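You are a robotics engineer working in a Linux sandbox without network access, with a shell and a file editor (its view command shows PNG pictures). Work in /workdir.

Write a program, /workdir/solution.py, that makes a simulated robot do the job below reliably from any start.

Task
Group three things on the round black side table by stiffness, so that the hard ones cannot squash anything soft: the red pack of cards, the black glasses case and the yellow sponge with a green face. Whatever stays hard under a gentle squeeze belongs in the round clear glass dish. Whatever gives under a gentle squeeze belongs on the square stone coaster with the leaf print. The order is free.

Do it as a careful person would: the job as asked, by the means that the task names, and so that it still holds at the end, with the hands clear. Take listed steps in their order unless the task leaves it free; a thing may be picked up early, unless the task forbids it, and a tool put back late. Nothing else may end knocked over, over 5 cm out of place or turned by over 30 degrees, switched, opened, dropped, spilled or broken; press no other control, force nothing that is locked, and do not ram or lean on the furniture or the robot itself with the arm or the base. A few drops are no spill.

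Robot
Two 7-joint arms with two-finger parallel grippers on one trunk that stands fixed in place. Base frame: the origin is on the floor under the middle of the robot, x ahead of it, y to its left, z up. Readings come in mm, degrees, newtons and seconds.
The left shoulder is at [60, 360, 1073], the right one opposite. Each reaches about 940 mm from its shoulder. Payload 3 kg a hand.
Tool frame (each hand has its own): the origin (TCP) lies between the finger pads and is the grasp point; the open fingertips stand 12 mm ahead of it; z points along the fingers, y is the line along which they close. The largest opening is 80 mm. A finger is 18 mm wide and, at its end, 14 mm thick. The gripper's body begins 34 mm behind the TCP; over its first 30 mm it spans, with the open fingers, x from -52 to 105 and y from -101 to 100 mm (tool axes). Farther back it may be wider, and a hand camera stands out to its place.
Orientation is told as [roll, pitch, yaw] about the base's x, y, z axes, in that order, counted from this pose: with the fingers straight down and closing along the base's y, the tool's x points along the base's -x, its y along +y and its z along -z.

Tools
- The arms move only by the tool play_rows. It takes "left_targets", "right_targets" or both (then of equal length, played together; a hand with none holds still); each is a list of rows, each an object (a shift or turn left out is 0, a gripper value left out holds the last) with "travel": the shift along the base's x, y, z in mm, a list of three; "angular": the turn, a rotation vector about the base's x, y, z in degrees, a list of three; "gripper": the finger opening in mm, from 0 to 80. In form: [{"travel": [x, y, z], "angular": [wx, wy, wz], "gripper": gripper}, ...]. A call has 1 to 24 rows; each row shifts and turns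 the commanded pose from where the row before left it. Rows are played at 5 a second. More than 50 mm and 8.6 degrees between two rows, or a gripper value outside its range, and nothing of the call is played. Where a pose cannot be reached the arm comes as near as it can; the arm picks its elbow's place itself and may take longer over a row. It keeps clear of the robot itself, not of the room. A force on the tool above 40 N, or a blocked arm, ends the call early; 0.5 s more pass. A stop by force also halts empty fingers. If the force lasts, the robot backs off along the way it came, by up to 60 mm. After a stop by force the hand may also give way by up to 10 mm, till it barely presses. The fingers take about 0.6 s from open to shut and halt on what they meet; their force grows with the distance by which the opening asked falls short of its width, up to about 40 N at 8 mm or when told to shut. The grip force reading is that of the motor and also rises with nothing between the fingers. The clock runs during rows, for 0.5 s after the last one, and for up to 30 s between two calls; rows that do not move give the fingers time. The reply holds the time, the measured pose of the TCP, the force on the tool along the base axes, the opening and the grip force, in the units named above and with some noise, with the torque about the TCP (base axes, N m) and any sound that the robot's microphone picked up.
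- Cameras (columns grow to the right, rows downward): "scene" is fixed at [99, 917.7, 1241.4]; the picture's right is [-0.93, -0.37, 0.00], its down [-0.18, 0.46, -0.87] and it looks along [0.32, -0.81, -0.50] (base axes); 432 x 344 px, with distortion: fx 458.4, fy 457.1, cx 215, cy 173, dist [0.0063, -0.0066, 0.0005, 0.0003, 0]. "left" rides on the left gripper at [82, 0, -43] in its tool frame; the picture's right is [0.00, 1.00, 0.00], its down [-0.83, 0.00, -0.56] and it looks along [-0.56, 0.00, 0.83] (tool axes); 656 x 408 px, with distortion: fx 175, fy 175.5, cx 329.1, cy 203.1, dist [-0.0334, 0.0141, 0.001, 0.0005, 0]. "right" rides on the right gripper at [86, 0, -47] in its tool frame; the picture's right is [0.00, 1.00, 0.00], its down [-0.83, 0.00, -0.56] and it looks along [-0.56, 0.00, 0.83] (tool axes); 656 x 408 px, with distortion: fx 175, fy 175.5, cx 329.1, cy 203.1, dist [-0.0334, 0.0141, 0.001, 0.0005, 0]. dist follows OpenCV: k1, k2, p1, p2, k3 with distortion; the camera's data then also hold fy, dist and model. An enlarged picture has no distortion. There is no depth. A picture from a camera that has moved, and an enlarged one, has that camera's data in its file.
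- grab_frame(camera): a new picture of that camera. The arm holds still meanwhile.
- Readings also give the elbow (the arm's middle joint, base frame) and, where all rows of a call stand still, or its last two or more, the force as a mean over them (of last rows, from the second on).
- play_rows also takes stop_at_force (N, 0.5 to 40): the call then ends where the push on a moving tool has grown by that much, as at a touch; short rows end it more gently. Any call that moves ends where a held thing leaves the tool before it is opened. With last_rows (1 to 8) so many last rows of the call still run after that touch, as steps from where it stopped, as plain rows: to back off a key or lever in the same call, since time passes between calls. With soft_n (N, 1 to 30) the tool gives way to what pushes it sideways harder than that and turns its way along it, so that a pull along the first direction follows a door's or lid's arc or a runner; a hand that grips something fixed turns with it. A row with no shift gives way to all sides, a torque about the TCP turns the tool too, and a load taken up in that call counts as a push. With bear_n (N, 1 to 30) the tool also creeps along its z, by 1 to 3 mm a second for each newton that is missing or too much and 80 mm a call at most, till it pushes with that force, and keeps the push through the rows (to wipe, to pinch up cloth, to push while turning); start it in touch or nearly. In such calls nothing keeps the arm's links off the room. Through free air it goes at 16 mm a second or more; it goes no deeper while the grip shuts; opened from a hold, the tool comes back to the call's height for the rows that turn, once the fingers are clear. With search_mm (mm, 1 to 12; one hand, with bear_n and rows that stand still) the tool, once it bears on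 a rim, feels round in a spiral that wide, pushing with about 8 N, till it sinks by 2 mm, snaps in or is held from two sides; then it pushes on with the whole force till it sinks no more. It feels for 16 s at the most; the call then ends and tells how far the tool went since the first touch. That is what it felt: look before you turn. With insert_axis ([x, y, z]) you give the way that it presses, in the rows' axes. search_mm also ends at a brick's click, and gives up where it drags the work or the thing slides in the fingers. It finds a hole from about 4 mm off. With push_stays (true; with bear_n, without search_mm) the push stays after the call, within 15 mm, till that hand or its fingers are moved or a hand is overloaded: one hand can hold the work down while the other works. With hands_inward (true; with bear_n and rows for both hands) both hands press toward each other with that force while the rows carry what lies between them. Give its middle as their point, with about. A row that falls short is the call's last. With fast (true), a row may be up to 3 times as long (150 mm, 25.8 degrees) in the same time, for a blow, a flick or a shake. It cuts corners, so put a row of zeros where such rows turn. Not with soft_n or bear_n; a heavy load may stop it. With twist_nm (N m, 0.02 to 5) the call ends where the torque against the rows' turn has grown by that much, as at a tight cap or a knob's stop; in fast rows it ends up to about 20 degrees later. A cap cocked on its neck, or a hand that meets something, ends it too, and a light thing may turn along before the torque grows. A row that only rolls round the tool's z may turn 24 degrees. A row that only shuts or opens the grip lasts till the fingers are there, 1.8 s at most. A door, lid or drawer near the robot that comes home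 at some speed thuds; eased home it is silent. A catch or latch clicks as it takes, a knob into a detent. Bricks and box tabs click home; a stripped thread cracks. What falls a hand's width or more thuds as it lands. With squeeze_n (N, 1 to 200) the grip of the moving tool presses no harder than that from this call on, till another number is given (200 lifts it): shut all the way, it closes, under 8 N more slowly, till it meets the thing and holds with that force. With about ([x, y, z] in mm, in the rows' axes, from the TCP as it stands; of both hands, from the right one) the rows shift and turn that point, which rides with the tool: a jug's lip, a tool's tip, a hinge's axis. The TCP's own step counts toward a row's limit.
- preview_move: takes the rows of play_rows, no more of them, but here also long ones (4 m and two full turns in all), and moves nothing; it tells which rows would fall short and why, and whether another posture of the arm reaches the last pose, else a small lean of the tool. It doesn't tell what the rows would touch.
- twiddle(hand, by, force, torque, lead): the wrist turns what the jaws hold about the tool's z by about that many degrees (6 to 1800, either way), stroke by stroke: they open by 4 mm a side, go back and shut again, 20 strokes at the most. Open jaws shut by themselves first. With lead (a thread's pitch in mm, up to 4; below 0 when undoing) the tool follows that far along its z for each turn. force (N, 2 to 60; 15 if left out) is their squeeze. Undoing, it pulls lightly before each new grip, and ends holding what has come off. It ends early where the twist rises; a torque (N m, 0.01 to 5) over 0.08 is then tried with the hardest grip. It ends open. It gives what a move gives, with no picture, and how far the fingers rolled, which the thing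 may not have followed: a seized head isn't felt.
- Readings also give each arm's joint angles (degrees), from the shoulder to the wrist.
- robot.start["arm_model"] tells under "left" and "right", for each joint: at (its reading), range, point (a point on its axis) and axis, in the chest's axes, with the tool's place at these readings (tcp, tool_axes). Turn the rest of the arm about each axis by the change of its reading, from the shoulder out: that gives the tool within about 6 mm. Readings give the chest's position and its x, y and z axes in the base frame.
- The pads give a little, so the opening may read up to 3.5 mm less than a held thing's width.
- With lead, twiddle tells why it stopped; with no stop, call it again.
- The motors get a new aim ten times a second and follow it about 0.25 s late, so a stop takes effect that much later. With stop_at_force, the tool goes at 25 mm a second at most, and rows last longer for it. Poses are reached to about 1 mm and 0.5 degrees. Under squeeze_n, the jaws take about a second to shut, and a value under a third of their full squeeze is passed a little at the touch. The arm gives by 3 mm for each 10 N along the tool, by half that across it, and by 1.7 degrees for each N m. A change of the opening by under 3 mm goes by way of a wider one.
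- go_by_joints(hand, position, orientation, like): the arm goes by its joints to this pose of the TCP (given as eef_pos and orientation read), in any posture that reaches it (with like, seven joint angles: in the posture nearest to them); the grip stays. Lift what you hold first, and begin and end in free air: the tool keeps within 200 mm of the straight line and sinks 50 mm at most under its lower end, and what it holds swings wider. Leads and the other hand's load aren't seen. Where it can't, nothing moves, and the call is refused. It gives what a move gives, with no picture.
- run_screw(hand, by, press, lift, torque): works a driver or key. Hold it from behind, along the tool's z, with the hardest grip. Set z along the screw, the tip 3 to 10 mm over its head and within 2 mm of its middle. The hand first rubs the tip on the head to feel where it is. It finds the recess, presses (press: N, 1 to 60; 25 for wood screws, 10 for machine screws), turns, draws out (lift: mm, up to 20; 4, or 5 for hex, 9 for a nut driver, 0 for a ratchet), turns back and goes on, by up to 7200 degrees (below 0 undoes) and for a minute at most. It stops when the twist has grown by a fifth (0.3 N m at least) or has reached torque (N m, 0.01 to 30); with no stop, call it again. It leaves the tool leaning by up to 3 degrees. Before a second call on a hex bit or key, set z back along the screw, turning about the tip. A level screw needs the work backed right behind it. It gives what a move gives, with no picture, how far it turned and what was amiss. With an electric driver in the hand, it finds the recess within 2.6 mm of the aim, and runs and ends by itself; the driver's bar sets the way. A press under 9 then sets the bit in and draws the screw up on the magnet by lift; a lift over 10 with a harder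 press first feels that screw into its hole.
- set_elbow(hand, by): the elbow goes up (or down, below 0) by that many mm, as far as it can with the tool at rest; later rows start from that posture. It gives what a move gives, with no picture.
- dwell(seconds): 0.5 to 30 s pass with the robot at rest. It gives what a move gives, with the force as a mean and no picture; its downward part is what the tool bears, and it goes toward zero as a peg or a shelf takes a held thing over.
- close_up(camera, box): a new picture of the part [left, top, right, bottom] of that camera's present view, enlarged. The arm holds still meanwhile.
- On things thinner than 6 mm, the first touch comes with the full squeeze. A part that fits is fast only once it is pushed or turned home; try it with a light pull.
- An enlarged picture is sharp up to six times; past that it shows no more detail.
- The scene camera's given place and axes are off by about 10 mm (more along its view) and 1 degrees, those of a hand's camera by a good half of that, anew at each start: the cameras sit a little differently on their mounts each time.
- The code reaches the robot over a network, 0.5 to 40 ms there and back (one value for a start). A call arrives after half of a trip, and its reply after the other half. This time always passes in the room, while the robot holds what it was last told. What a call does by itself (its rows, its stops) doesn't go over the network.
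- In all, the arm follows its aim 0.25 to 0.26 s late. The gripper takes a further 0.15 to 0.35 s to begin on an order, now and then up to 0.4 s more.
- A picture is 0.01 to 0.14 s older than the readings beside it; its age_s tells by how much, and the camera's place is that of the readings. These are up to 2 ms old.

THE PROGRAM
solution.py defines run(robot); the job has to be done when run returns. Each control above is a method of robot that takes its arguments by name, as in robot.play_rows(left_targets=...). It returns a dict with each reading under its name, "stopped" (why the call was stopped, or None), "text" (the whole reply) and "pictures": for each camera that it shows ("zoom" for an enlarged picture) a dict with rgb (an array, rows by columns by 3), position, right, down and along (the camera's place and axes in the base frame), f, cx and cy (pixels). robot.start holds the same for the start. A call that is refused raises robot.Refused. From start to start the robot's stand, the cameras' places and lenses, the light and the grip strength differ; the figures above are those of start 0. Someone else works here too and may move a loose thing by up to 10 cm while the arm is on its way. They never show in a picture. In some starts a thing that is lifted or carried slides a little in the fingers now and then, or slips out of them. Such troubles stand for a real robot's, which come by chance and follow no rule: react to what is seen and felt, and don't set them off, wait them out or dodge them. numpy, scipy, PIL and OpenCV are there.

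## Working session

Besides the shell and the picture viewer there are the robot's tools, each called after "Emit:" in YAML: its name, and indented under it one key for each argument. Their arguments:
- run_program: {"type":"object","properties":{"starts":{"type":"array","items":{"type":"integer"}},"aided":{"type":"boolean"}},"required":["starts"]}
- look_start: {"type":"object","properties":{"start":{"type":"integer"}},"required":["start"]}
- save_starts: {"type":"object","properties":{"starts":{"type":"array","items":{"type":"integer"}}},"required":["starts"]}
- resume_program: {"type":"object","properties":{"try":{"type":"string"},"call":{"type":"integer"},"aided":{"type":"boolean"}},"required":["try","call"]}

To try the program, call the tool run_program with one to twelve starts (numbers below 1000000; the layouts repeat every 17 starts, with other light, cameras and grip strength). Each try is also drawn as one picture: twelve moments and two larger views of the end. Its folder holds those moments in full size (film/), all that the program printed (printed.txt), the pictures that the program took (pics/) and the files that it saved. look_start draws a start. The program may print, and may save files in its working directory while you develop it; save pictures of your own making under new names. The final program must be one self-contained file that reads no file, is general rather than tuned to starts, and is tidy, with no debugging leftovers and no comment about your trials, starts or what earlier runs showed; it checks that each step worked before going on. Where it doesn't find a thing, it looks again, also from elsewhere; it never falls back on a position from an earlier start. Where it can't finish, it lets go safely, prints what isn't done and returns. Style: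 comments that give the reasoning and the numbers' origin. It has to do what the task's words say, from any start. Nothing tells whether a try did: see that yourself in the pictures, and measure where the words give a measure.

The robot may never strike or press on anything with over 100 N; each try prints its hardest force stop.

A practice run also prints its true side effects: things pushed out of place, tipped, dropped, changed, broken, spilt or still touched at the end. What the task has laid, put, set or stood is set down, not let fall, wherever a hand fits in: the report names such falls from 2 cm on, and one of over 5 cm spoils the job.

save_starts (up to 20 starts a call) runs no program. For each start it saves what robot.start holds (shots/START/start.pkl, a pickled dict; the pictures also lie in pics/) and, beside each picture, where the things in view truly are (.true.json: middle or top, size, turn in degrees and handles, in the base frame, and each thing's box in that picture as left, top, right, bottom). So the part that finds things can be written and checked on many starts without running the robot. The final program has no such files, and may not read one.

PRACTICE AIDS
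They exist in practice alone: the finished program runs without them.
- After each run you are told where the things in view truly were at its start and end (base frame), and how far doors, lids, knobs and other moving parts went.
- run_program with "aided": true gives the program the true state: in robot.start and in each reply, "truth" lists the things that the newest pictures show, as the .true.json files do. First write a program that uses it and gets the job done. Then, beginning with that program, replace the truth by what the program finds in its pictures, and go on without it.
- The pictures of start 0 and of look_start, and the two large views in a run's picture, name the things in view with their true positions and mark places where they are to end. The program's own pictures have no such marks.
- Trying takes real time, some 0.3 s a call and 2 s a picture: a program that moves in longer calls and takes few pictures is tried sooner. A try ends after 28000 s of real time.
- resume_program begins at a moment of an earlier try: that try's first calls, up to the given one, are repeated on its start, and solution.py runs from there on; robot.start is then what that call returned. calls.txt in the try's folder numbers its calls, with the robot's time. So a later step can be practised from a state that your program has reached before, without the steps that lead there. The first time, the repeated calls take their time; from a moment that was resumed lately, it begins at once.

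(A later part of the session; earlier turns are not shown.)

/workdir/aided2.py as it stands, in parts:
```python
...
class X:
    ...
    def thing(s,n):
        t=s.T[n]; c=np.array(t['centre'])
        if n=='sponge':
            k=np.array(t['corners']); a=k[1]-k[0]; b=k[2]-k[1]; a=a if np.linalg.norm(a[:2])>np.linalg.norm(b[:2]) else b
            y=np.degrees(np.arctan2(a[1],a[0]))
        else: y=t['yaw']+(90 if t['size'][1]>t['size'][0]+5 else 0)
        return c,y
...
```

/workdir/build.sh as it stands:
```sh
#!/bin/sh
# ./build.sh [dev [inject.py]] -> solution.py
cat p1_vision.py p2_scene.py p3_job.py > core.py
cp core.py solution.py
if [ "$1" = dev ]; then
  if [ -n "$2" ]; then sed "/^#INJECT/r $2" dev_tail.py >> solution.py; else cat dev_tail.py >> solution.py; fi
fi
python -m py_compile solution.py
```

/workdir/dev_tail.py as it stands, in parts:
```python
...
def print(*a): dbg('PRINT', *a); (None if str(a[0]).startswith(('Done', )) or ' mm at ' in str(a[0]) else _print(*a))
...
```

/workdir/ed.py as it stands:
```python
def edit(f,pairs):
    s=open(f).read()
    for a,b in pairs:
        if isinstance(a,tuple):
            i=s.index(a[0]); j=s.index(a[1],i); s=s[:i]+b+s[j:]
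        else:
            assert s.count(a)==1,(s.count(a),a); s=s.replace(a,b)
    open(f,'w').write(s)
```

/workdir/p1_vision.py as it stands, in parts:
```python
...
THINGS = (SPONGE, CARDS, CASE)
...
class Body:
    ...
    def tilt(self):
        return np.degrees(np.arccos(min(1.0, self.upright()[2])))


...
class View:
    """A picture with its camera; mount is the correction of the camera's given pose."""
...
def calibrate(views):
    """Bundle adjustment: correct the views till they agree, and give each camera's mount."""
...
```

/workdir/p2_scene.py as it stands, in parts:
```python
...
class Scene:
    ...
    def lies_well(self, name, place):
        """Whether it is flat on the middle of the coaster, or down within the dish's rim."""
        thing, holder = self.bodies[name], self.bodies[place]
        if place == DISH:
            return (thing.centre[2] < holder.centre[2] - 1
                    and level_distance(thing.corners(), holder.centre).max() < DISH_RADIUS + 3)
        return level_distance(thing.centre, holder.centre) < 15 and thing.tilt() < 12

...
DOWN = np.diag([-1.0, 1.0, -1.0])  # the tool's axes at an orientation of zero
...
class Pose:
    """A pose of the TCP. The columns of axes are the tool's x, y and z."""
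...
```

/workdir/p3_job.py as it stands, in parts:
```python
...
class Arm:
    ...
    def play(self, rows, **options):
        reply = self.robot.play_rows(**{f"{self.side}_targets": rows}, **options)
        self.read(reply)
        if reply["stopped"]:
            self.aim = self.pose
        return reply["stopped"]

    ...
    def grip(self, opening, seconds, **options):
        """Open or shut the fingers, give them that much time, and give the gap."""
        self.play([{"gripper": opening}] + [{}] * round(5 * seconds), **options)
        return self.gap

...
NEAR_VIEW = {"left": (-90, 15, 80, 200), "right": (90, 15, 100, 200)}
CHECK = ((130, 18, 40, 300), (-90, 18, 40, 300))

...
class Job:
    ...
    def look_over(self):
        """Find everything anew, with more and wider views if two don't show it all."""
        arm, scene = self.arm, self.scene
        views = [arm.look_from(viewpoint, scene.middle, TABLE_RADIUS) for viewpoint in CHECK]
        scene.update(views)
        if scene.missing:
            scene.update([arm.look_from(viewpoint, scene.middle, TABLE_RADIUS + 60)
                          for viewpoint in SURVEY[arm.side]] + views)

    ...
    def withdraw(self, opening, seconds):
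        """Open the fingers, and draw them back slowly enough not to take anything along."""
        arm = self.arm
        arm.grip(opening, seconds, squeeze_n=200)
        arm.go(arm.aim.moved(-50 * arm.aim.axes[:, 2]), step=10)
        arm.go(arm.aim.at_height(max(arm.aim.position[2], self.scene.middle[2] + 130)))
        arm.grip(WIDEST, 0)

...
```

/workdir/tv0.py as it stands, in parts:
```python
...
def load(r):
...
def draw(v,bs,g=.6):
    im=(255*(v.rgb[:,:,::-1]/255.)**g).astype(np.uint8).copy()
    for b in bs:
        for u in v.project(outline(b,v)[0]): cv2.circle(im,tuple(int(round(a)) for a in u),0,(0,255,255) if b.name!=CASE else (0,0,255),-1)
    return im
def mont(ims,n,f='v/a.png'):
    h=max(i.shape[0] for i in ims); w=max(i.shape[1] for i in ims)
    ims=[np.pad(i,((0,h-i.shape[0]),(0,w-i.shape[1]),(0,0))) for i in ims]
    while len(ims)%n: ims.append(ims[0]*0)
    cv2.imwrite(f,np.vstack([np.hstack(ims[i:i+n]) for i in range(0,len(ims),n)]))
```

View /workdir/runs/007_start0/film.png

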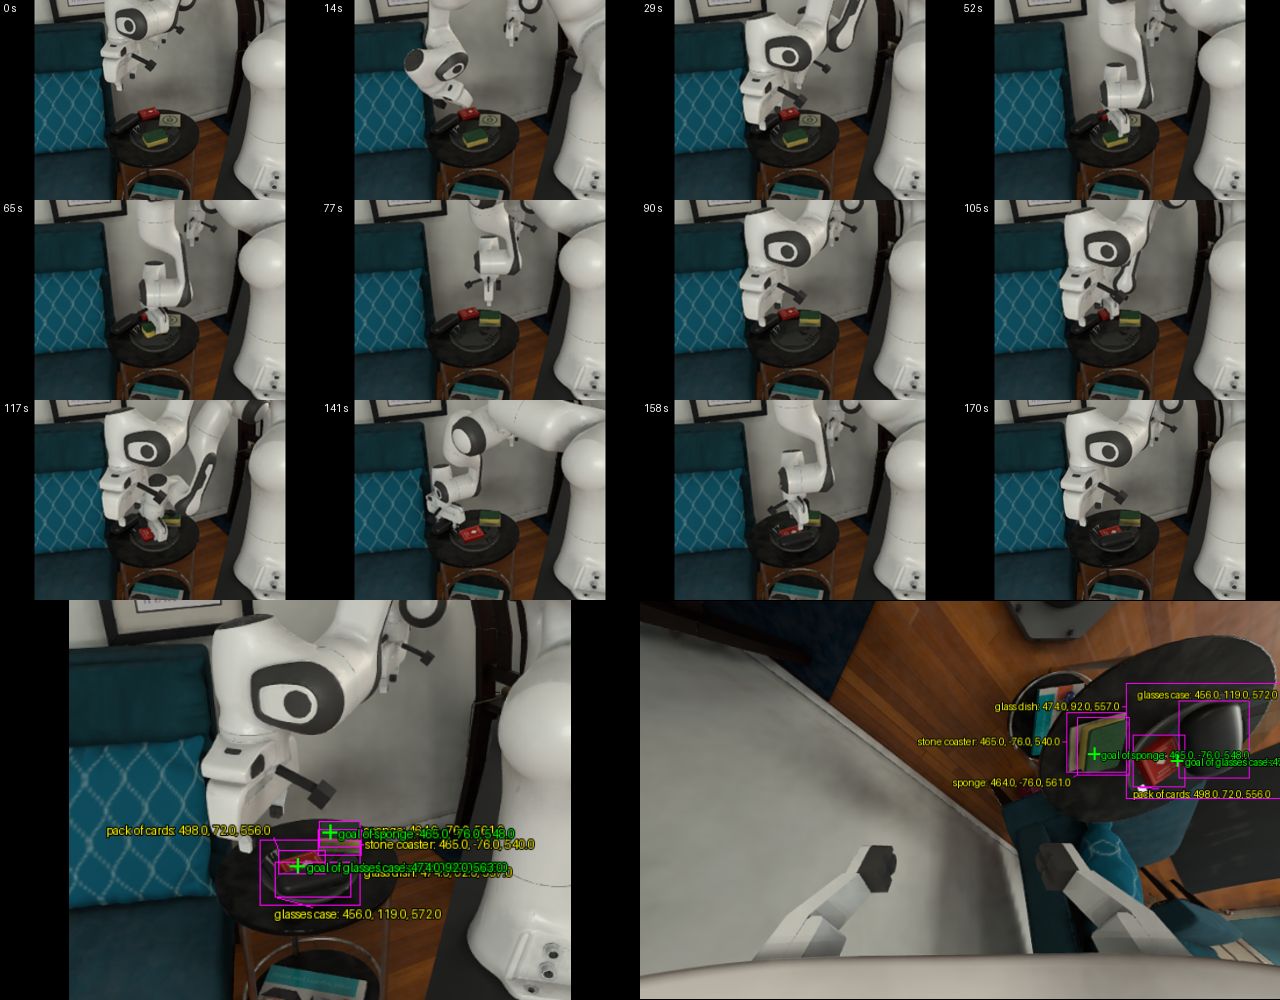

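```bash
cd /workdir; cut -c1-170 runs/007_start0/dbg.txt | grep -v "survey\|look_over" | head -120
```

```text
UPDATE 6 views; middle [515.7  25.4 535.1] missing [] cpu 1.2
    pack of cards [583.5 -94.3 544.4] yaw 45 tilt 0 sup 0.79  ERR [0.5 0.7 0.4] true yaw -45.0 tilt 0
    sponge [472.2  93.  561.1] yaw 45 tilt 3 sup 0.75  ERR [-0.8 -1.   4.1] true yaw None tilt None
    glasses case [646.5  31.7 555.1] yaw 75 tilt 0 sup 0.87  ERR [-0.5 -0.3  0.1] true yaw -105.0 tilt 1
    glass dish [472.8  92.7 579.1] yaw -1 tilt 0 sup 0.89  ERR [-0.2 -1.3  0.1] true yaw -160.0 tilt 0
    stone coaster [465.1 -75.5 539.9] yaw 17 tilt 0 sup 0.88  ERR [ 0.1  0.5 -0.1] true yaw -163.0 tilt 0
  21 approach sponge r [ 428.  -359.   850.7] [ 0.  0. -0.] gap 80.0 F [-0.5, 0.3, -0.4] t 46.8  
  22 approach sponge l [470.1  94.5 680.2] [   2.    1. -135.] gap 80.2 F [0.4, 0.6, 0.4] t 51.1  
  23 approach sponge l [469.3  93.9 612.4] [   2.    1. -135.] gap 80.2 F [0.3, 0.3, -0.6] t 52.2  
  25 approach sponge l [470.6  95.4 612.6] [   2.    1. -134.] gap 80.2 F [-0.7, -1.5, -0.2] t 53.3  
  26 approach sponge l [472.3  96.2 566.5] [   2.    1. -134.] gap 80.2 F [0.3, 0.7, 0.1] t 55.9  
GRASP [472.5  95.6 567.1]     sponge [472.7  95.5 561.1] yaw 46 tilt 3 sup 0.96  ERR [-0.3  1.5  4.1] true yaw None tilt None
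  27 squeeze sponge l [472.3  96.2 566.7] [   2.    1. -134.] gap 61.0 F [-0.6, 0.0, 0.0] t 59.4 2 
  28 squeeze sponge l [472.4  96.1 567.3] [   2.    1. -134.] gap 54.0 F [0.3, 0.2, 1.3] t 61.6 5 
  29 squeeze sponge l [472.4  96.  567.6] [   2.    1. -134.] gap 48.5 F [-0.2, -1.3, 1.7] t 63.4 8 
PRINT The sponge gives: 61 mm at 2 N, 48 mm at 8 N.
  30 transport sponge l [472.9  95.8 619.4] [   2.    1. -134.] gap 47.6 F [-0.2, 1.0, -0.7] t 64.9  
  31 transport sponge l [465.3 -76.  619.3] [  -0.    0. -163.] gap 47.6 F [-0.1, 0.2, 0.2] t 67.4  
PLACE True     stone coaster [461.8 -75.2 539.9] yaw 17 tilt 0 sup 1.00  ERR [-3.2  0.8 -0.1] true yaw -163.0 tilt 0
  33 set_down l [465.6 -75.7 571. ] [  -0.    0. -163.] gap 47.6 F [0.0, -0.4, 1.3] t 71.0  stopped in row 15 (left hand): the force on the tool changed by as much as was
TOUCH early 5.7 planned [465.1 -75.2 565.3]
  34 withdraw l [465.6 -75.7 571. ] [  -0.    0. -163.] gap 79.7 F [0.9, 0.2, -0.7] t 74.1 200 
  35 withdraw l [466.3 -74.8 621.7] [   0.   -0. -163.] gap 79.7 F [-0.3, 0.1, -0.1] t 75.8  
  36 withdraw l [466.  -74.7 665.2] [   0.   -0. -163.] gap 79.7 F [0.7, 0.0, 0.3] t 77.0  
  37 withdraw l [465.9 -74.7 665. ] [   0.   -0. -163.] gap 79.7 F [0.1, -0.4, 0.1] t 77.7  
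UPDATE 2 views; middle [515.7  25.4 535.1] missing [] cpu 0.6
    pack of cards [582.9 -93.5 544.4] yaw 45 tilt 0 sup 0.75  ERR [-0.1  1.5  0.4] true yaw -45.0 tilt 0
    sponge [463.5 -76.1 562.9] yaw 17 tilt 6 sup 0.83  ERR [-0.5 -0.1  1.9] true yaw None tilt None
    glasses case [646.4  31.9 555.1] yaw 75 tilt 0 sup 0.84  ERR [-0.6 -0.1  0.1] true yaw -105.0 tilt 1
    glass dish [472.7  92.7 579.1] yaw -2 tilt 0 sup 0.88  ERR [-0.3 -1.3  0.1] true yaw -160.0 tilt 0
    stone coaster [465.4 -75.8 539.9] yaw 17 tilt 0 sup 0.74  ERR [ 0.4  0.2 -0.1] true yaw -163.0 tilt 0
  43 approach pack of cards l [430.4 359.6 851. ] [ 0.  0. -0.] gap 79.7 F [0.4, 0.0, 0.0] t 90.3  
  44 approach pack of cards r [581.5 -91.7 679.7] [-0.  0. 45.] gap 80.0 F [-0.3, 0.1, -0.1] t 92.8  
  45 approach pack of cards r [582.7 -93.7 611.5] [-0. -0. 45.] gap 80.0 F [0.2, 0.7, -0.2] t 94.0  
  47 approach pack of cards r [584.5 -94.2 610.1] [-0. -0. 45.] gap 80.0 F [-0.2, 0.7, 0.0] t 95.1  
  48 approach pack of cards r [584.4 -94.  550.2] [-0.  0. 45.] gap 80.0 F [-0.4, 0.3, -0.3] t 98.2  
GRASP [584.5 -94.2 550.4]     pack of cards [584.5 -94.2 544.4] yaw 45 tilt 0 sup 0.98  ERR [1.5 0.8 0.4] true yaw -45.0 tilt 0
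  49 squeeze pack of cards r [584.3 -93.9 550.2] [-0.  0. 45.] gap 65.9 F [0.2, 0.9, -0.5] t 101.2 2 
  50 squeeze pack of cards r [584.3 -93.9 550.2] [-0.  0. 45.] gap 65.9 F [0.2, -0.8, -0.4] t 102.9 5 
  51 squeeze pack of cards r [584.3 -93.9 550.2] [-0.  0. 45.] gap 65.8 F [-0.1, 0.5, -0.6] t 104.6 8 
PRINT The pack of cards stays hard: 66 mm at 2 N, 66 mm at 8 N.
  52 squeeze pack of cards r [584.3 -93.9 550.2] [-0.  0. 45.] gap 65.7 F [-0.2, -0.2, -0.5] t 106.0 25 
  53 transport pack of cards r [584.7 -93.7 621.7] [ 0.  0. 45.] gap 65.7 F [0.1, 0.4, -0.4] t 108.0  
  54 transport pack of cards r [500.9  69.2 621.8] [-16.   0.  50.] gap 65.7 F [-0.4, -0.4, -0.4] t 110.8  
PLACE True     glass dish [479.5  95.7 579.1] yaw -2 tilt 0 sup 0.60  ERR [6.5 1.7 0.1] true yaw -160.0 tilt 0
  56 set_down r [500.2  69.7 581. ] [-16.   0.  50.] gap 65.6 F [0.7, 0.7, -0.6] t 113.9  stopped in row 12 (right hand): the force on the tool changed by as much as was 
  57 set_down r [500.4  69.9 575.4] [-16.   0.  50.] gap 65.6 F [-0.4, 0.8, 0.2] t 115.3  stopped in row 4 (right hand): the force on the tool changed by as much as was a
TOUCH early 8.8 planned [500.6  69.4 566.6]
  58 withdraw r [500.7  68.8 575.3] [-16.   0.  50.] gap 73.7 F [0.2, 1.0, -0.6] t 116.8 200 
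  59 withdraw r [490.   78.8 623.1] [-16.   0.  50.] gap 73.7 F [-0.3, -0.5, 0.4] t 118.6  
  60 withdraw r [489.9  78.4 664. ] [-16.   0.  50.] gap 73.7 F [-0.6, 0.1, -0.4] t 119.7  
  61 withdraw r [489.9  78.4 664.1] [-16.   0.  50.] gap 79.6 F [-0.1, 0.0, -0.7] t 120.6  
UPDATE 2 views; middle [515.7  25.4 535.1] missing [] cpu 0.9
    pack of cards [499.6  72.5 557.5] yaw 47 tilt 12 sup 0.88  ERR [1.6 0.5 1.5] true yaw -43.0 tilt 9
    sponge [465.1 -75.3 562.9] yaw 17 tilt 6 sup 0.75  ERR [1.1 0.7 1.9] true yaw None tilt None
    glasses case [648.   33.8 555.1] yaw 74 tilt 0 sup 0.83  ERR [1.  1.8 0.1] true yaw -105.0 tilt 1
    glass dish [475.9  92.4 579.1] yaw -1 tilt 0 sup 0.90  ERR [1.9 0.4 0.1] true yaw -161.0 tilt 0
    stone coaster [466.3 -74.6 539.9] yaw 17 tilt 0 sup 0.67  ERR [ 1.3  1.4 -0.1] true yaw -163.0 tilt 0
  66 approach glasses case r [ 428.9 -359.4  850. ] [ 0. -0. -0.] gap 79.6 F [-0.5, -0.3, -0.6] t 128.4  
  67 approach glasses case l [642.2  33.6 679.5] [   0.    0. -106.] gap 79.7 F [-0.3, 1.1, -0.4] t 132.0  
  68 approach glasses case l [642.9  35.3 610.8] [   0.    0. -106.] gap 79.7 F [0.1, -0.1, 0.2] t 133.1  
  70 approach glasses case l [639.5  32.4 610.3] [  -0.   -0. -105.] gap 79.7 F [-0.1, 0.4, -0.9] t 134.2  
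  71 approach glasses case l [638.6  32.5 561.4] [  -0.    0. -105.] gap 79.7 F [0.2, 1.0, 0.2] t 136.8  
GRASP [639.1  32.3 561.1]     glasses case [645.1  30.6 555.1] yaw 75 tilt 0 sup 0.96  ERR [-0.9 -1.4  0.1] true yaw -105.0 tilt 0
  72 squeeze glasses case l [638.8  32.2 561.3] [   0.    0. -105.] gap 74.4 F [-0.2, 0.5, 0.5] t 138.7 2 stopped in row 3 (left hand): the held thing left the tool; the 
  73 squeeze glasses case l [638.1  32.2 560.9] [   0.    0. -105.] gap 71.7 F [-0.1, 0.8, -0.3] t 140.9 5 
  74 squeeze glasses case l [638.1  32.2 560.9] [   0.    0. -105.] gap 71.7 F [-0.1, 0.5, 0.9] t 142.7 8 
PRINT The glasses case stays hard: 74 mm at 2 N, 72 mm at 8 N.
  75 squeeze glasses case l [638.1  32.3 560.8] [   0.    0. -105.] gap 69.8 F [0.6, -0.6, -0.1] t 144.0 25 
  76 transport glasses case l [637.8  32.1 625.3] [   0.   -0. -105.] gap 69.7 F [0.5, 0.2, -0.6] t 146.2  
  77 transport glasses case l [452.2 120.3 625.5] [  -4.    0. -140.] gap 69.7 F [1.0, -0.1, -1.0] t 149.1  
PLACE True     glass dish [471.7  92.7 579.1] yaw -1 tilt 0 sup 0.75  ERR [-2.3  0.7  0.1] true yaw -161.0 tilt 0
  79 set_down l [452.1 119.7 581.5] [  -4.    0. -140.] gap 69.7 F [0.0, -0.1, -1.2] t 152.4  stopped in row 13 (left hand): the force on the tool changed by as much as w
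TOUCH early 0.3 planned [452.7 120.  581.2]
  80 withdraw l [452.  120.2 581.4] [  -4.    0. -140.] gap 80.1 F [0.5, -0.3, -0.5] t 153.9 200 
  81 withdraw l [454.  117.2 631. ] [  -4.    0. -140.] gap 80.1 F [0.0, -0.5, 0.2] t 155.8  
  82 withdraw l [454.3 117.4 664.5] [  -4.    0. -140.] gap 80.1 F [-0.2, 0.0, -0.5] t 156.8  
  83 withdraw l [454.3 117.3 664.5] [  -4.    0. -140.] gap 80.1 F [-0.2, 0.3, 0.1] t 157.5  
UPDATE 2 views; middle [515.7  25.4 535.1] missing [] cpu 0.9
    pack of cards [498.4  71.2 557.5] yaw 47 tilt 12 sup 0.88  ERR [ 0.4 -0.8  1.5] true yaw -43.0 tilt 9
    sponge [463.2 -75.6 562.9] yaw 17 tilt 6 sup 0.82  ERR [-0.8  0.4  1.9] true yaw None tilt None
    glasses case [457.4 117.  577.1] yaw -141 tilt 7 sup 0.78  ERR [ 1.4 -2.   5.1] true yaw -139.0 tilt 4
    glass dish [474.3  91.7 579.1] yaw -4 tilt 0 sup 0.88  ERR [ 0.3 -0.3  0.1] true yaw -161.0 tilt 0
    stone coaster [465.4 -75.2 539.9] yaw 17 tilt 0 sup 0.57  ERR [ 0.4  0.8 -0.1] true yaw -163.0 tilt 0
PRINT Done: the sponge rests in its place, the stone coaster.
PRINT Done: the pack of cards rests in its place, the glass dish.
PRINT Done: the glasses case rests in its place, the glass dish.
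```

```bash
cd /workdir && grep -h "set_down\|TOUCH\|PLACE\|squeeze glasses" runs/007_start[12]/dbg.txt | cut -c1-140; grep -h "550.\] err" runs/006_start{8,9,10}/dbg.txt | cut -c1-100; python - <<'E'
import pickle
st,log=pickle.load(open('runs/007_start0/log.pkl','rb'))
for i in (55,56,71): print(log[i][3]['text'][:900].replace('\n',' ; ')); print()
E
```

```text
PLACE True     stone coaster [498.7 -38.9 540.6] yaw 16 tilt 0 sup 1.02  ERR [-1.3  1.1  0.6] true yaw -163.0 tilt 0
  33 set_down l [500.1 -42.5 566.3] [   0.    0. -163.] gap 45.1 F [0.6, 0.0, 1.6] t 71.6  stopped in row 15 (left hand): the force on the t
TOUCH early -0.1 planned [500.  -41.4 566.4]
PLACE True     glass dish [507.5 132.7 579.8] yaw -5 tilt 0 sup 0.81  ERR [-0.5  3.7  0.8] true yaw -160.0 tilt 0
  56 set_down r [476.8 146.  568.1] [16.  0. 60.] gap 65.8 F [0.2, 0.7, -1.1] t 116.5  stopped in row 15 (right hand): the force on the tool
TOUCH early 0.3 planned [477.5 147.5 567.8]
  71 squeeze glasses case l [676.8  70.2 564.5] [   0.    0. -106.] gap 71.9 F [0.2, -0.2, -0.7] t 141.8 2 
  72 squeeze glasses case l [676.8  70.2 564.5] [   0.    0. -106.] gap 71.9 F [-0.5, 0.2, 0.5] t 143.5 5 
  73 squeeze glasses case l [676.8  70.2 564.4] [   0.    0. -106.] gap 71.1 F [1.4, 0.1, 0.4] t 145.2 8 
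  74 squeeze glasses case l [676.9  70.2 564.3] [   0.    0. -106.] gap 69.5 F [-0.6, -0.9, 0.6] t 146.6 25 
PLACE True     glass dish [508.9 128.1 579.8] yaw -4 tilt 0 sup 0.76  ERR [ 0.9 -0.9  0.8] true yaw -160.0 tilt 0
  78 set_down l [528.3 121.5 583. ] [   0.   -0. -110.] gap 69.5 F [-0.2, -0.2, -0.8] t 154.3  stopped in row 13 (left hand): the force on t
TOUCH early 1.5 planned [528.5 121.7 581.5]
PLACE True     stone coaster [532.7 -74.5 540.6] yaw 16 tilt 0 sup 1.00  ERR [-2.3  1.5  0.6] true yaw -163.0 tilt 0
  33 set_down l [535.1 -76.9 570.5] [   0.   -0. -163.] gap 47.8 F [-0.2, 0.0, 1.5] t 70.8  stopped in row 15 (left hand): the force on the 
TOUCH early 4.1 planned [535.  -75.7 566.4]
PLACE True     glass dish [545.   94.3 579.9] yaw 3 tilt 0 sup 0.71  ERR [1.  0.3 0.9] true yaw -160.0 tilt 0
  56 set_down r [571.5  70.8 565.7] [-16.   0.  50.] gap 65.5 F [-0.6, -0.1, 0.3] t 115.8  stopped in row 16 (right hand): the force on the 
TOUCH early -2.0 planned [571.4  70.6 567.7]
  71 squeeze glasses case l [711.3  32.4 561.9] [   5.    0. -105.] gap 72.2 F [0.4, -0.2, 0.5] t 139.6 2 
  72 squeeze glasses case l [711.3  32.5 561.9] [   5.    0. -105.] gap 71.5 F [0.0, -0.4, 0.3] t 141.3 5 
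  73 squeeze glasses case l [711.5  32.4 562.1] [   5.    0. -105.] gap 71.0 F [-0.3, -0.5, 0.6] t 143.0 8 
  74 squeeze glasses case l [711.6  32.4 562. ] [   5.    0. -105.] gap 69.2 F [0.2, 0.4, 0.3] t 144.3 25 
PLACE True     glass dish [543.   93.3 579.9] yaw 0 tilt 0 sup 0.69  ERR [-1.  -0.7  0.9] true yaw -160.0 tilt 0
  78 set_down l [521.3 115.7 582.9] [  -0.   -0. -130.] gap 69.1 F [-0.4, 0.2, 0.1] t 152.6  stopped in row 12 (left hand): the force on the
TOUCH early 4.1 planned [521.  115.2 578.8]
go r [535. -76. 550.] err [-0.2  0.9 13.2] gap 43.5 t 46.5 stopped in row 14 (right hand): the force
go r [507. 104. 550.] err [-0.3  0.3 17.8] gap 65.9 t 75.8 stopped in row 13 (right hand): the force
go l [564.  89. 550.] err [ 0.5  0.7 26.6] gap 69.0 t 107.5 stopped in row 13 (left hand): the force
go r [500. -40. 550.] err [ 1.4 -0.2 14. ] gap 47.3 t 46.9 stopped in row 14 (right hand): the force
go r [471. 139. 550.] err [ 0.   0.5 23.6] gap 65.7 t 77.0 stopped in row 12 (right hand): the force
go l [531. 123. 550.] err [-1.1 -0.9 29.5] gap 68.8 t 108.4 stopped in row 12 (left hand): the force
go r [535. -76. 550.] err [ 0.3  0.  14.2] gap 49.6 t 45.5 stopped in row 14 (right hand): the force
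go r [507. 104. 550.] err [-0.5  0.4 17.6] gap 65.5 t 75.1 stopped in row 14 (right hand): the force
go l [564.  89. 550.] err [-0.2  1.  26.2] gap 68.9 t 106.2 stopped in row 13 (left hand): the force
t: 113.9 ; left_eef_pos: [430.8, 359.1, 851.0] ; left_orientation: [0.1, 0.2, -0.1] ; left_contact_force: [0.7, 0.3, 0.9] ; left_torque: [0.01, -0.01, 0.0] ; left_finger_gap: 79.7 ; left_grasp_force: 0.1 ; left_joint angles: [11.9, -1.4, -12.0, 161.4, -1.3, 20.1, 1.0] ; left_elbow: [135.4, 362.8, 1393.3] ; right_eef_pos: [500.2, 69.7, 581.0] ; right_orientation: [-15.8, 0.0, 50.2] ; right_contact_force: [0.7, 0.7, -0.6] ; right_torque: [-0.04, 0.01, 0.01] ; right_finger_gap: 65.6 ; right_grasp_force: 22.7 ; right_joint angles: [67.6, 70.5, -20.3, 94.0, 10.4, 19.8, 0.0] ; right_elbow: [210.1, -72.1, 1105.5] ; right joints allow a turn about the tool's z of: [150.0, -250.0] ; chest position: [0.1, 0.1, 1073.0] ; chest axes: [[1.0, 0.0, 0.0], [0.0, 1.0, 0.0], [0.0, 0.0, 1.0]] ; stopped in row 12 (right hand): the force on the tool changed by as much as was asked; the commanded pose now lies on the row's line, as far along as the 

t: 115.3 ; left_eef_pos: [430.9, 359.1, 850.9] ; left_orientation: [0.1, 0.2, -0.1] ; left_contact_force: [0.0, -0.8, -0.7] ; left_torque: [0.01, -0.01, -0.01] ; left_finger_gap: 79.7 ; left_grasp_force: 0.1 ; left_joint angles: [11.9, -1.4, -12.0, 161.4, -1.3, 20.1, 1.0] ; left_elbow: [135.4, 362.8, 1393.3] ; right_eef_pos: [500.4, 69.9, 575.4] ; right_orientation: [-16.1, 0.2, 49.9] ; right_contact_force: [-0.4, 0.8, 0.2] ; right_torque: [-0.06, 0.0, -0.04] ; right_finger_gap: 65.6 ; right_grasp_force: 23.0 ; right_joint angles: [67.7, 71.5, -20.4, 92.9, 10.3, 20.2, 0.7] ; right_elbow: [211.0, -70.7, 1099.8] ; right joints allow a turn about the tool's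 z of: [140.0, -250.0] ; chest position: [0.1, 0.1, 1073.0] ; chest axes: [[1.0, 0.0, 0.0], [0.0, 1.0, 0.0], [0.0, 0.0, 1.0]] ; stopped in row 4 (right hand): the force on the tool changed by as much as was asked; the commanded pose now lies on the row's line, as far along as t

t: 138.7 ; left_eef_pos: [638.8, 32.2, 561.3] ; left_orientation: [0.2, 0.0, -105.1] ; left_contact_force: [-0.2, 0.5, 0.5] ; left_mean force: [0.31, -0.28, -0.09] ; left_torque: [0.02, 0.01, 0.04] ; left_finger_gap: 74.4 ; left_grasp_force: 0.1 ; left_joint angles: [20.7, 76.6, 9.5, 76.3, -19.6, 28.6, -64.8] ; left_elbow: [360.9, 234.0, 1068.2] ; right_eef_pos: [429.2, -359.1, 849.9] ; right_orientation: [0.1, 0.0, -0.1] ; right_contact_force: [0.5, -0.7, 0.0] ; right_mean force: [0.02, 0.0, -0.06] ; right_torque: [0.01, -0.01, 0.01] ; right_finger_gap: 79.6 ; right_grasp_force: 0.1 ; right_joint angles: [32.6, -1.7, -33.1, 161.8, -2.4, 19.6, 1.8] ; right_elbow: [131.4, -368.0, 1390.2] ; left joints allow a turn about the tool's z of: [160.0, -220.0] ; chest position: [0.1, 0.1, 1073.0] ; chest axes: [[1.0, 0.0, 0.0], [0.0, 1.0, 0.0], [0.0, 0.0, 1.0]] ; stopped in row 3 (left hand): the held thing left the tool; the commanded pos
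```

```bash
cd /workdir && ls runs/007_start0/film/ && python - <<'E'
import cv2,glob,numpy as np
fs=sorted(glob.glob('runs/007_start0/film/*'))
ims=[cv2.imread(f) for f in fs]; print([i.shape for i in ims])
sel=[ims[i] for i in (3,8,9,10)]
sel=[cv2.resize((255*(i[100:300,90:310]/255.)**.7).astype(np.uint8),None,fx=2.6,fy=2.6,interpolation=cv2.INTER_CUBIC) for i in sel]
cv2.imwrite('v/a.png',np.vstack([np.hstack(sel[:2]),np.hstack(sel[2:])]))
E
```

```text
00_0s.png
01_14s.png
02_29s.png
03_52s.png
04_65s.png
05_77s.png
06_90s.png
07_105s.png
08_117s.png
09_141s.png
10_158s.png
11_170s.png
[(400, 640, 3), (400, 640, 3), (400, 640, 3), (400, 640, 3), (400, 640, 3), (400, 640, 3), (400, 640, 3), (400, 640, 3), (400, 640, 3), (400, 640, 3), (400, 640, 3), (400, 640, 3)]
```

View /workdir/v/a.png

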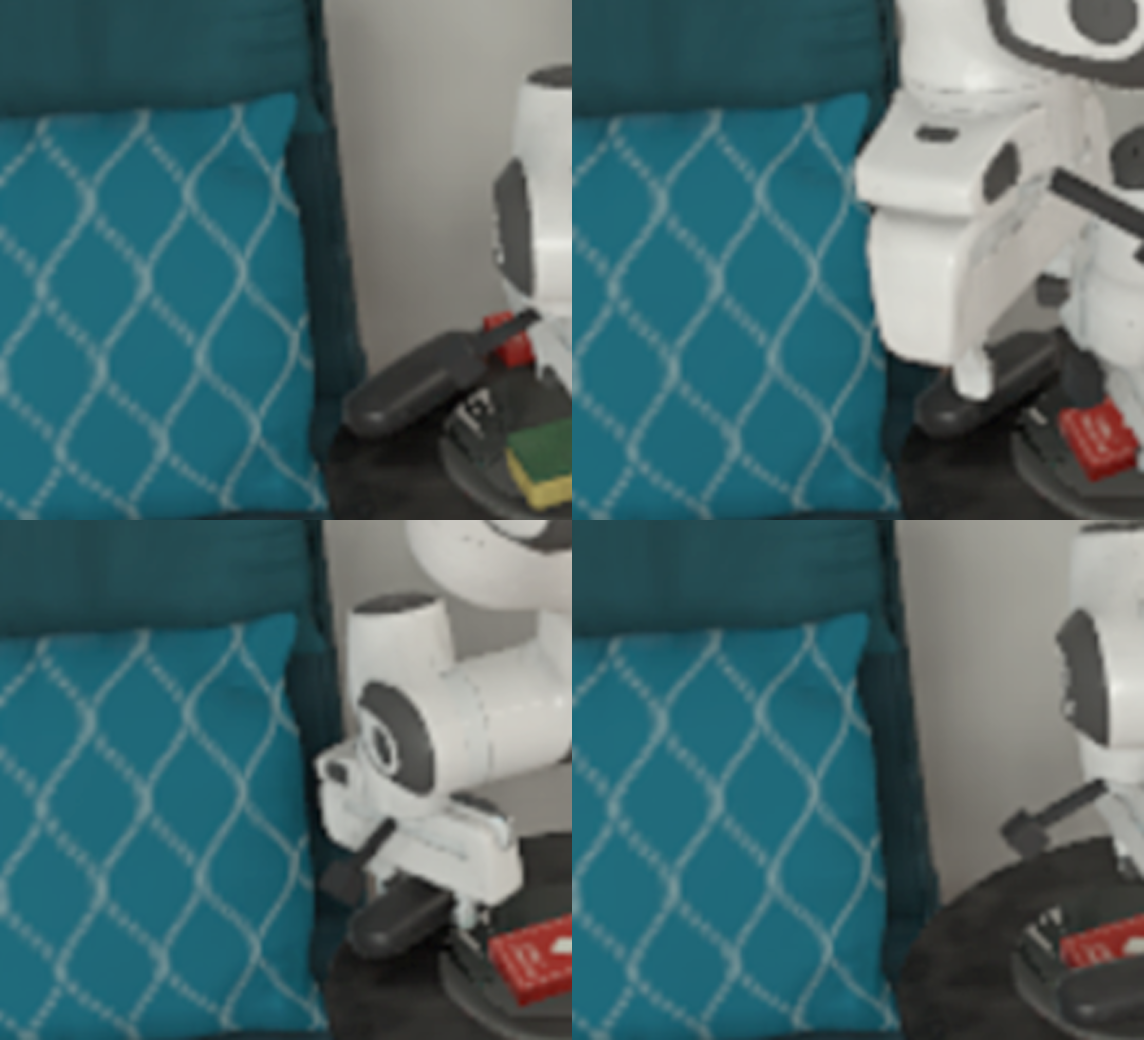

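```bash
cd /workdir && export OMP_NUM_THREADS=1 && cat > tw0.py <<'E'
from tv0 import *
def load2(r):
    st,log=pickle.load(open(r+'/log.pkl','rb')); f=r+'/cal3.pkl'
    S=[View(o['pictures']['zoom'],k['camera']) for n,t,k,o in log if t=='survey' and n=='close_up']
    if not os.path.exists(f): pickle.dump(calibrate(S),open(f,'wb'))
    m=pickle.load(open(f,'rb')); T={t['name']:t for t in st.get('truth',[])}; out=[]; last=st
    for i,(n,t,k,o) in enumerate(log):
        for x in o.get('truth',[]): T[x['name']]=x
        if 'left_eef_pos' in o: last=o
        if n in('close_up','grab_frame'):
            h=k['camera']; pose=Pose(np.array(last[h+'_eef_pos']),Rotation.from_euler('xyz',last[h+'_orientation'],degrees=True).as_matrix()@DOWN)
            out.append((t,View(list(o['pictures'].values())[0],h,m[h]),dict(T),pose,i+1))
    return out
E
python - <<'E'
from tw0 import *
ims=[]
for s in (0,2):
    out=load2(f'runs/007_start{s}')
    for t,v,T,p,i in out:
        if t.startswith('check_place'):
            ims.append(draw(v,[]))
            for n in THINGS:
                if T[n]['centre'][2]>590: print(s,n,'in tool',(T[n]['centre']-p.position)@p.axes,T[n].get('tilt'),T[n].get('yaw'))
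mont([ims[1],ims[4]],2)
E
```

```text
0 sponge in tool [-1.6  0.6 11.3] None None
0 pack of cards in tool [ 1.  -0.   8.1] 16 -40.0
0 glasses case in tool [1.4 4.7 6.2] 4 -140.0
2 sponge in tool [-1.3  0.1 11.3] None None
2 pack of cards in tool [ 0.7 -0.7  6.1] 16 -41.0
2 glasses case in tool [0.8 4.1 7.1] 5 -130.0
```

View /workdir/v/a.png

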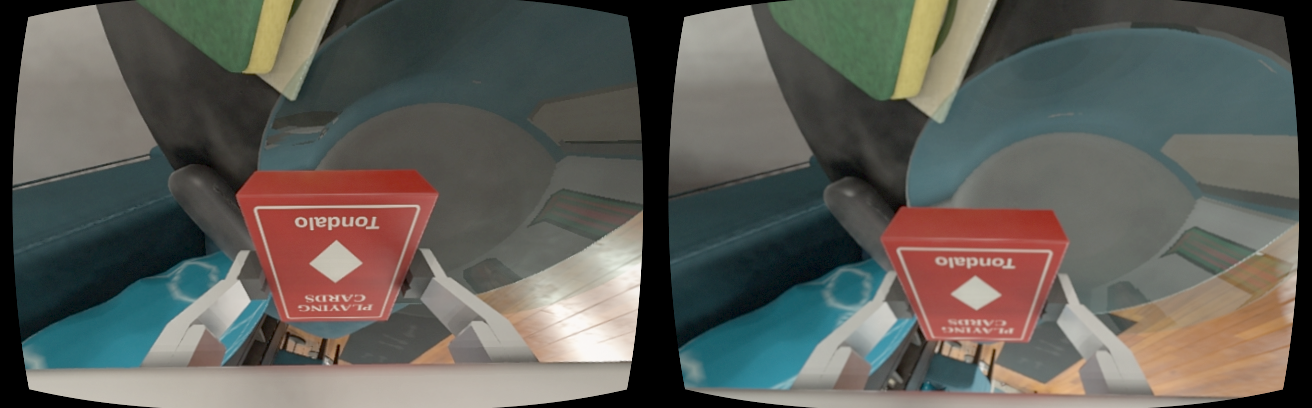

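```bash
cd /workdir && sed -n '53,58p' runs/007_start0/calls.txt | cut -c1-150; cat > solution.py <<'E'
import numpy as np, cv2
def run(robot):
    robot.play_rows(right_targets=[{'travel':[0,0,-8]}]*4+[{}])
    for i in range(12):
        o=robot.play_rows(right_targets=[{'travel':[0,0,-2]},{},{},{}])
        s=''
        if i%3==2:
            g=robot.grab_frame(camera='right'); s=[(t['centre'],t.get('tilt')) for t in g['truth'] if t['name'] in('glass dish','pack of cards')]
        print(o['right_eef_pos'],o['right_mean force'],o['right_torque'],s)
E
```

```text
53 108.0 s play_rows
54 110.8 s play_rows
55 110.8 s grab_frame
56 113.9 s play_rows
57 115.3 s play_rows
58 116.8 s play_rows
```

Emit:
resume_program:
  try: "runs/007_start0"
  call: 55
  aided: true

```text
start 0: the program ran to its end; ended at 129 s after 17 calls; force stops 0; side effects: card deck is still touched; picture: runs/008_start0/film.png
truly, at the start (base frame, mm): sponge middle [473.0, 94.0, 557.0]; stone coaster middle [465.0, -76.0, 540.0], turned -163.0 degrees; pack of cards middle [583.0, -95.0, 544.0], turned -45.0 degrees; glass dish middle [473.0, 94.0, 557.0], turned -160.0 degrees; glasses case middle [647.0, 32.0, 555.0], turned -105.0 degrees
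truly, at the end (base frame, mm): sponge middle [464.0, -76.0, 561.0]; stone coaster middle [465.0, -76.0, 540.0], turned -163.0 degrees; pack of cards middle [503.0, 69.0, 559.0], turned -40.0 degrees; glass dish middle [474.0, 93.0, 557.0], turned -161.0 degrees; glasses case middle [647.0, 32.0, 555.0], turned -105.0 degrees; right side table middle [501.0, 36.0, 267.0], turned -135.0 degrees; light blue paperweight middle [470.0, 94.0, 142.0], turned -135.0 degrees; dark blue paperweight middle [415.0, 72.0, 140.0], turned -165.0 degrees
[500.2, 69.3, 587.7] [-0.16, -0.04, -0.85] [0.02, -0.03, 0.0] 
[500.6, 69.4, 585.8] [-0.34, 0.32, -0.98] [0.04, 0.01, 0.02] 
[500.7, 69.7, 584.0] [-0.11, -0.05, -0.97] [0.0, 0.0, -0.02] [([503.0, 66.0, 569.0], 16), ([473.0, 94.0, 557.0], 0)]
[500.7, 69.8, 581.8] [0.33, -0.06, -0.83] [0.01, 0.02, -0.02] 
[499.9, 70.1, 580.6] [0.19, 1.36, 0.24] [-0.05, 0.01, 0.0] 
[500.1, 70.2, 579.6] [-0.91, 2.53, 2.73] [-0.17, 0.02, -0.03] [([502.0, 66.0, 565.0], 16), ([473.0, 94.0, 557.0], 0)]
[500.3, 70.5, 578.1] [-0.44, 2.83, 3.12] [-0.19, -0.02, -0.04] 
[500.0, 70.2, 575.6] [-0.4, 2.75, 3.02] [-0.17, 0.02, -0.03] 
[500.2, 70.5, 575.1] [-1.75, 1.31, 6.65] [0.01, 0.02, -0.02] [([502.0, 66.0, 561.0], 16), ([474.0, 93.0, 557.0], 0)]
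[500.1, 70.6, 574.8] [-3.3, 0.96, 10.81] [0.03, 0.03, -0.08] 
[500.8, 72.2, 574.0] [-1.74, 1.93, 11.81] [0.11, -0.05, -0.11] 
[500.8, 72.6, 573.6] [-2.19, 0.4, 16.37] [0.1, -0.04, -0.13] [([503.0, 69.0, 559.0], 16), ([474.0, 93.0, 557.0], 0)]
```

```bash
cd /workdir && export OMP_NUM_THREADS=1 && python - <<'E'
from ed import edit
edit('p3_job.py',[
('''        self.play([{"gripper": opening}] + [{}] * round(5 * seconds), **options)
''','''        rows = [{"gripper": opening}] + [{}] * round(5 * seconds)
        if self.play(rows, **options):  # a thing that slides away from the first pad ends a call
            self.play(rows, **options)
'''),
('CHECK = ((130, 18, 40, 300), (-90, 18, 40, 300))','CHECK = ((120, 18, 40, 300), (190, 24, 40, 300), (-80, 18, 40, 300))'),
("with more and wider views if two don't show it all","with more and wider views if these don't show it all"),
('arm.grip(opening, seconds, squeeze_n=200)','arm.grip(opening, seconds)'),
])
edit('p2_scene.py',[('thing.centre[2] < holder.centre[2] - 1','thing.centre[2] < holder.centre[2] + 1'),('< 15 and thing.tilt() < 12','< 15 and thing.tilt() < 15')])
E
./build.sh dev
```

```text
(no output)
```

Emit:
run_program:
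  starts: [14,16,17,20,21,22,23,24,25,26,27,28]
  aided: true

```text
start 14: the program ran to its end; ended at 176 s after 94 calls; force stops 0; side effects: none; picture: runs/009_start14/film.png
truly, at the start (base frame, mm): sponge middle [544.0, 94.0, 557.0]; stone coaster middle [535.0, -76.0, 540.0], turned -163.0 degrees; pack of cards middle [654.0, -95.0, 544.0], turned -45.0 degrees; glass dish middle [544.0, 94.0, 557.0], turned -160.0 degrees; glasses case middle [718.0, 32.0, 555.0], turned -105.0 degrees
truly, at the end (base frame, mm): sponge middle [535.0, -76.0, 561.0]; stone coaster middle [535.0, -76.0, 540.0], turned -163.0 degrees; pack of cards middle [520.0, 114.0, 556.0], turned -41.0 degrees; glass dish middle [546.0, 93.0, 557.0], turned -160.0 degrees; glasses case middle [567.0, 76.0, 570.0], turned -131.0 degrees

start 16: the program ran to its end; ended at 173 s after 93 calls; force stops 0; side effects: none; picture: runs/009_start16/film.png
truly, at the start (base frame, mm): sponge middle [544.0, 94.0, 557.0]; stone coaster middle [535.0, -76.0, 540.0], turned -163.0 degrees; pack of cards middle [654.0, -95.0, 544.0], turned -45.0 degrees; glass dish middle [544.0, 94.0, 557.0], turned -160.0 degrees; glasses case middle [718.0, 32.0, 555.0], turned -105.0 degrees
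truly, at the end (base frame, mm): sponge middle [533.0, -77.0, 561.0]; stone coaster middle [535.0, -76.0, 540.0], turned -163.0 degrees; pack of cards middle [516.0, 109.0, 556.0], turned -28.0 degrees; glass dish middle [543.0, 94.0, 557.0], turned -160.0 degrees; glasses case middle [568.0, 84.0, 571.0], turned -113.0 degrees

start 17: the program ran to its end; ended at 175 s after 94 calls; force stops 0; side effects: none; picture: runs/009_start17/film.png
truly, at the start (base frame, mm): sponge middle [473.0, 94.0, 557.0]; stone coaster middle [465.0, -76.0, 540.0], turned -163.0 degrees; pack of cards middle [583.0, -95.0, 544.0], turned -45.0 degrees; glass dish middle [473.0, 94.0, 557.0], turned -160.0 degrees; glasses case middle [647.0, 32.0, 555.0], turned -105.0 degrees
truly, at the end (base frame, mm): sponge middle [460.0, -76.0, 561.0]; stone coaster middle [465.0, -76.0, 540.0], turned -163.0 degrees; pack of cards middle [494.0, 69.0, 556.0], turned -47.0 degrees; glass dish middle [473.0, 93.0, 557.0], turned -160.0 degrees; glasses case middle [456.0, 110.0, 569.0], turned -134.0 degrees

start 20: the program ran to its end; ended at 177 s after 94 calls; force stops 0; side effects: none; picture: runs/009_start20/film.png
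truly, at the start (base frame, mm): sponge middle [473.0, 94.0, 557.0]; stone coaster middle [465.0, -76.0, 540.0], turned -163.0 degrees; pack of cards middle [583.0, -95.0, 544.0], turned -45.0 degrees; glass dish middle [473.0, 94.0, 557.0], turned -160.0 degrees; glasses case middle [647.0, 32.0, 555.0], turned -105.0 degrees
truly, at the end (base frame, mm): sponge middle [462.0, -76.0, 561.0]; stone coaster middle [465.0, -76.0, 540.0], turned -163.0 degrees; pack of cards middle [449.0, 124.0, 558.0], turned -49.0 degrees; glass dish middle [472.0, 94.0, 557.0], turned -160.0 degrees; glasses case middle [489.0, 76.0, 568.0], turned -139.0 degrees

start 21: the program ran to its end; ended at 388 s after 219 calls; force stops 0; side effects: none; picture: runs/009_start21/film.png
truly, at the start (base frame, mm): sponge middle [508.0, 129.0, 557.0]; stone coaster middle [500.0, -40.0, 540.0], turned -163.0 degrees; pack of cards middle [619.0, -60.0, 544.0], turned -45.0 degrees; glass dish middle [508.0, 129.0, 557.0], turned -160.0 degrees; glasses case middle [682.0, 67.0, 555.0], turned -105.0 degrees
truly, at the end (base frame, mm): sponge middle [485.0, -9.0, 561.0]; stone coaster middle [500.0, -40.0, 540.0], turned -163.0 degrees; pack of cards middle [491.0, 149.0, 555.0], turned -41.0 degrees; glass dish middle [515.0, 131.0, 557.0], turned -159.0 degrees; glasses case middle [538.0, 112.0, 572.0], turned -130.0 degrees
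The sponge needs another try: the fingers closed to 35 mm instead of 64.
The sponge needs another try: the fingers closed to 39 mm instead of 64.
The sponge needs another try: the fingers closed to 46 mm instead of 64.
The sponge needs another try: the fingers closed to 40 mm instead of 64.
The sponge needs another try: the fingers closed to 72 mm instead of 64.
The sponge needs another try: it slipped out of the fingers.

start 22: the program ran to its end; ended at 175 s after 94 calls; force stops 0; side effects: none; picture: runs/009_start22/film.png
truly, at the start (base frame, mm): sponge middle [544.0, 94.0, 557.0]; stone coaster middle [535.0, -76.0, 540.0], turned -163.0 degrees; pack of cards middle [654.0, -95.0, 544.0], turned -45.0 degrees; glass dish middle [544.0, 94.0, 557.0], turned -160.0 degrees; glasses case middle [718.0, 32.0, 555.0], turned -105.0 degrees
truly, at the end (base frame, mm): sponge middle [531.0, -76.0, 561.0]; stone coaster middle [535.0, -76.0, 540.0], turned -163.0 degrees; pack of cards middle [524.0, 119.0, 556.0], turned -48.0 degrees; glass dish middle [544.0, 94.0, 557.0], turned -160.0 degrees; glasses case middle [560.0, 69.0, 571.0], turned -140.0 degrees

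start 23: the program ran to its end; ended at 252 s after 140 calls; force stops 0; side effects: none; picture: runs/009_start23/film.png
truly, at the start (base frame, mm): sponge middle [473.0, 94.0, 557.0]; stone coaster middle [465.0, -76.0, 540.0], turned -163.0 degrees; pack of cards middle [583.0, -95.0, 544.0], turned -45.0 degrees; glass dish middle [473.0, 94.0, 557.0], turned -160.0 degrees; glasses case middle [647.0, 32.0, 555.0], turned -105.0 degrees; lattice cushion middle [959.0, 140.0, 617.0]; plain lumbar cushion middle [997.0, 26.0, 844.0]
truly, at the end (base frame, mm): sponge middle [470.0, -74.0, 561.0]; stone coaster middle [465.0, -76.0, 540.0], turned -163.0 degrees; pack of cards middle [497.0, 81.0, 555.0], turned -29.0 degrees; glass dish middle [471.0, 96.0, 557.0], turned -160.0 degrees; glasses case middle [448.0, 106.0, 571.0], turned -114.0 degrees
The glasses case needs another try: it slipped out of the fingers.

start 24: the program ran to its end; ended at 173 s after 94 calls; force stops 0; side effects: none; picture: runs/009_start24/film.png
truly, at the start (base frame, mm): sponge middle [508.0, 129.0, 557.0]; stone coaster middle [500.0, -40.0, 540.0], turned -163.0 degrees; pack of cards middle [619.0, -60.0, 544.0], turned -45.0 degrees; glass dish middle [508.0, 129.0, 557.0], turned -160.0 degrees; glasses case middle [682.0, 67.0, 555.0], turned -105.0 degrees; plain lumbar cushion middle [1033.0, 61.0, 844.0]
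truly, at the end (base frame, mm): sponge middle [498.0, -43.0, 561.0]; stone coaster middle [500.0, -40.0, 540.0], turned -163.0 degrees; pack of cards middle [490.0, 153.0, 557.0], turned -49.0 degrees; glass dish middle [512.0, 127.0, 557.0], turned -160.0 degrees; glasses case middle [529.0, 106.0, 570.0], turned -139.0 degrees

start 25: the program ran to its end; ended at 248 s after 138 calls; force stops 0; side effects: none; picture: runs/009_start25/film.png
truly, at the start (base frame, mm): sponge middle [544.0, 94.0, 557.0]; stone coaster middle [535.0, -76.0, 540.0], turned -163.0 degrees; pack of cards middle [654.0, -95.0, 544.0], turned -45.0 degrees; glass dish middle [544.0, 94.0, 557.0], turned -160.0 degrees; glasses case middle [718.0, 32.0, 555.0], turned -105.0 degrees
truly, at the end (base frame, mm): sponge middle [534.0, -76.0, 561.0]; stone coaster middle [535.0, -76.0, 540.0], turned -163.0 degrees; pack of cards middle [522.0, 116.0, 556.0], turned -44.0 degrees; glass dish middle [546.0, 94.0, 557.0], turned -161.0 degrees; glasses case middle [560.0, 81.0, 570.0], turned -133.0 degrees
The pack of cards needs another try: it slipped out of the fingers.
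The glasses case needs another try: it slipped out of the fingers.

start 26: the program ran to its end; ended at 176 s after 94 calls; force stops 0; side effects: none; picture: runs/009_start26/film.png
truly, at the start (base frame, mm): sponge middle [508.0, 129.0, 557.0]; stone coaster middle [500.0, -40.0, 540.0], turned -163.0 degrees; pack of cards middle [619.0, -60.0, 544.0], turned -45.0 degrees; glass dish middle [508.0, 129.0, 557.0], turned -160.0 degrees; glasses case middle [682.0, 67.0, 555.0], turned -105.0 degrees
truly, at the end (base frame, mm): sponge middle [496.0, -42.0, 561.0]; stone coaster middle [500.0, -40.0, 540.0], turned -163.0 degrees; pack of cards middle [480.0, 147.0, 558.0], turned -30.0 degrees; glass dish middle [512.0, 128.0, 557.0], turned -160.0 degrees; glasses case middle [533.0, 115.0, 569.0], turned -120.0 degrees

start 27: the program ran to its end; ended at 353 s after 189 calls; force stops 0; side effects: sponge was dropped, not set down; sponge was let fall 10 cm into its place; picture: runs/009_start27/film.png
truly, at the start (base frame, mm): sponge middle [544.0, 94.0, 557.0]; stone coaster middle [535.0, -76.0, 540.0], turned -163.0 degrees; pack of cards middle [654.0, -95.0, 544.0], turned -45.0 degrees; glass dish middle [544.0, 94.0, 557.0], turned -160.0 degrees; glasses case middle [718.0, 32.0, 555.0], turned -105.0 degrees
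truly, at the end (base frame, mm): sponge middle [523.0, 100.0, 557.0]; stone coaster middle [535.0, -76.0, 540.0], turned -163.0 degrees; pack of cards middle [577.0, 83.0, 571.0], turned -17.0 degrees; glass dish middle [544.0, 94.0, 557.0], turned -160.0 degrees; glasses case middle [495.0, 106.0, 592.0], turned -100.0 degrees
NOT DONE: the sponge was not found.

start 28: the program ran to its end; ended at 178 s after 94 calls; force stops 0; side effects: none; picture: runs/009_start28/film.png
truly, at the start (base frame, mm): sponge middle [508.0, 129.0, 557.0]; stone coaster middle [500.0, -40.0, 540.0], turned -163.0 degrees; pack of cards middle [619.0, -60.0, 544.0], turned -45.0 degrees; glass dish middle [508.0, 129.0, 557.0], turned -160.0 degrees; glasses case middle [682.0, 67.0, 555.0], turned -105.0 degrees
truly, at the end (base frame, mm): sponge middle [499.0, -39.0, 561.0]; stone coaster middle [500.0, -40.0, 540.0], turned -163.0 degrees; pack of cards middle [484.0, 150.0, 556.0], turned -41.0 degrees; glass dish middle [510.0, 129.0, 557.0], turned -160.0 degrees; glasses case middle [532.0, 111.0, 570.0], turned -130.0 degrees
```

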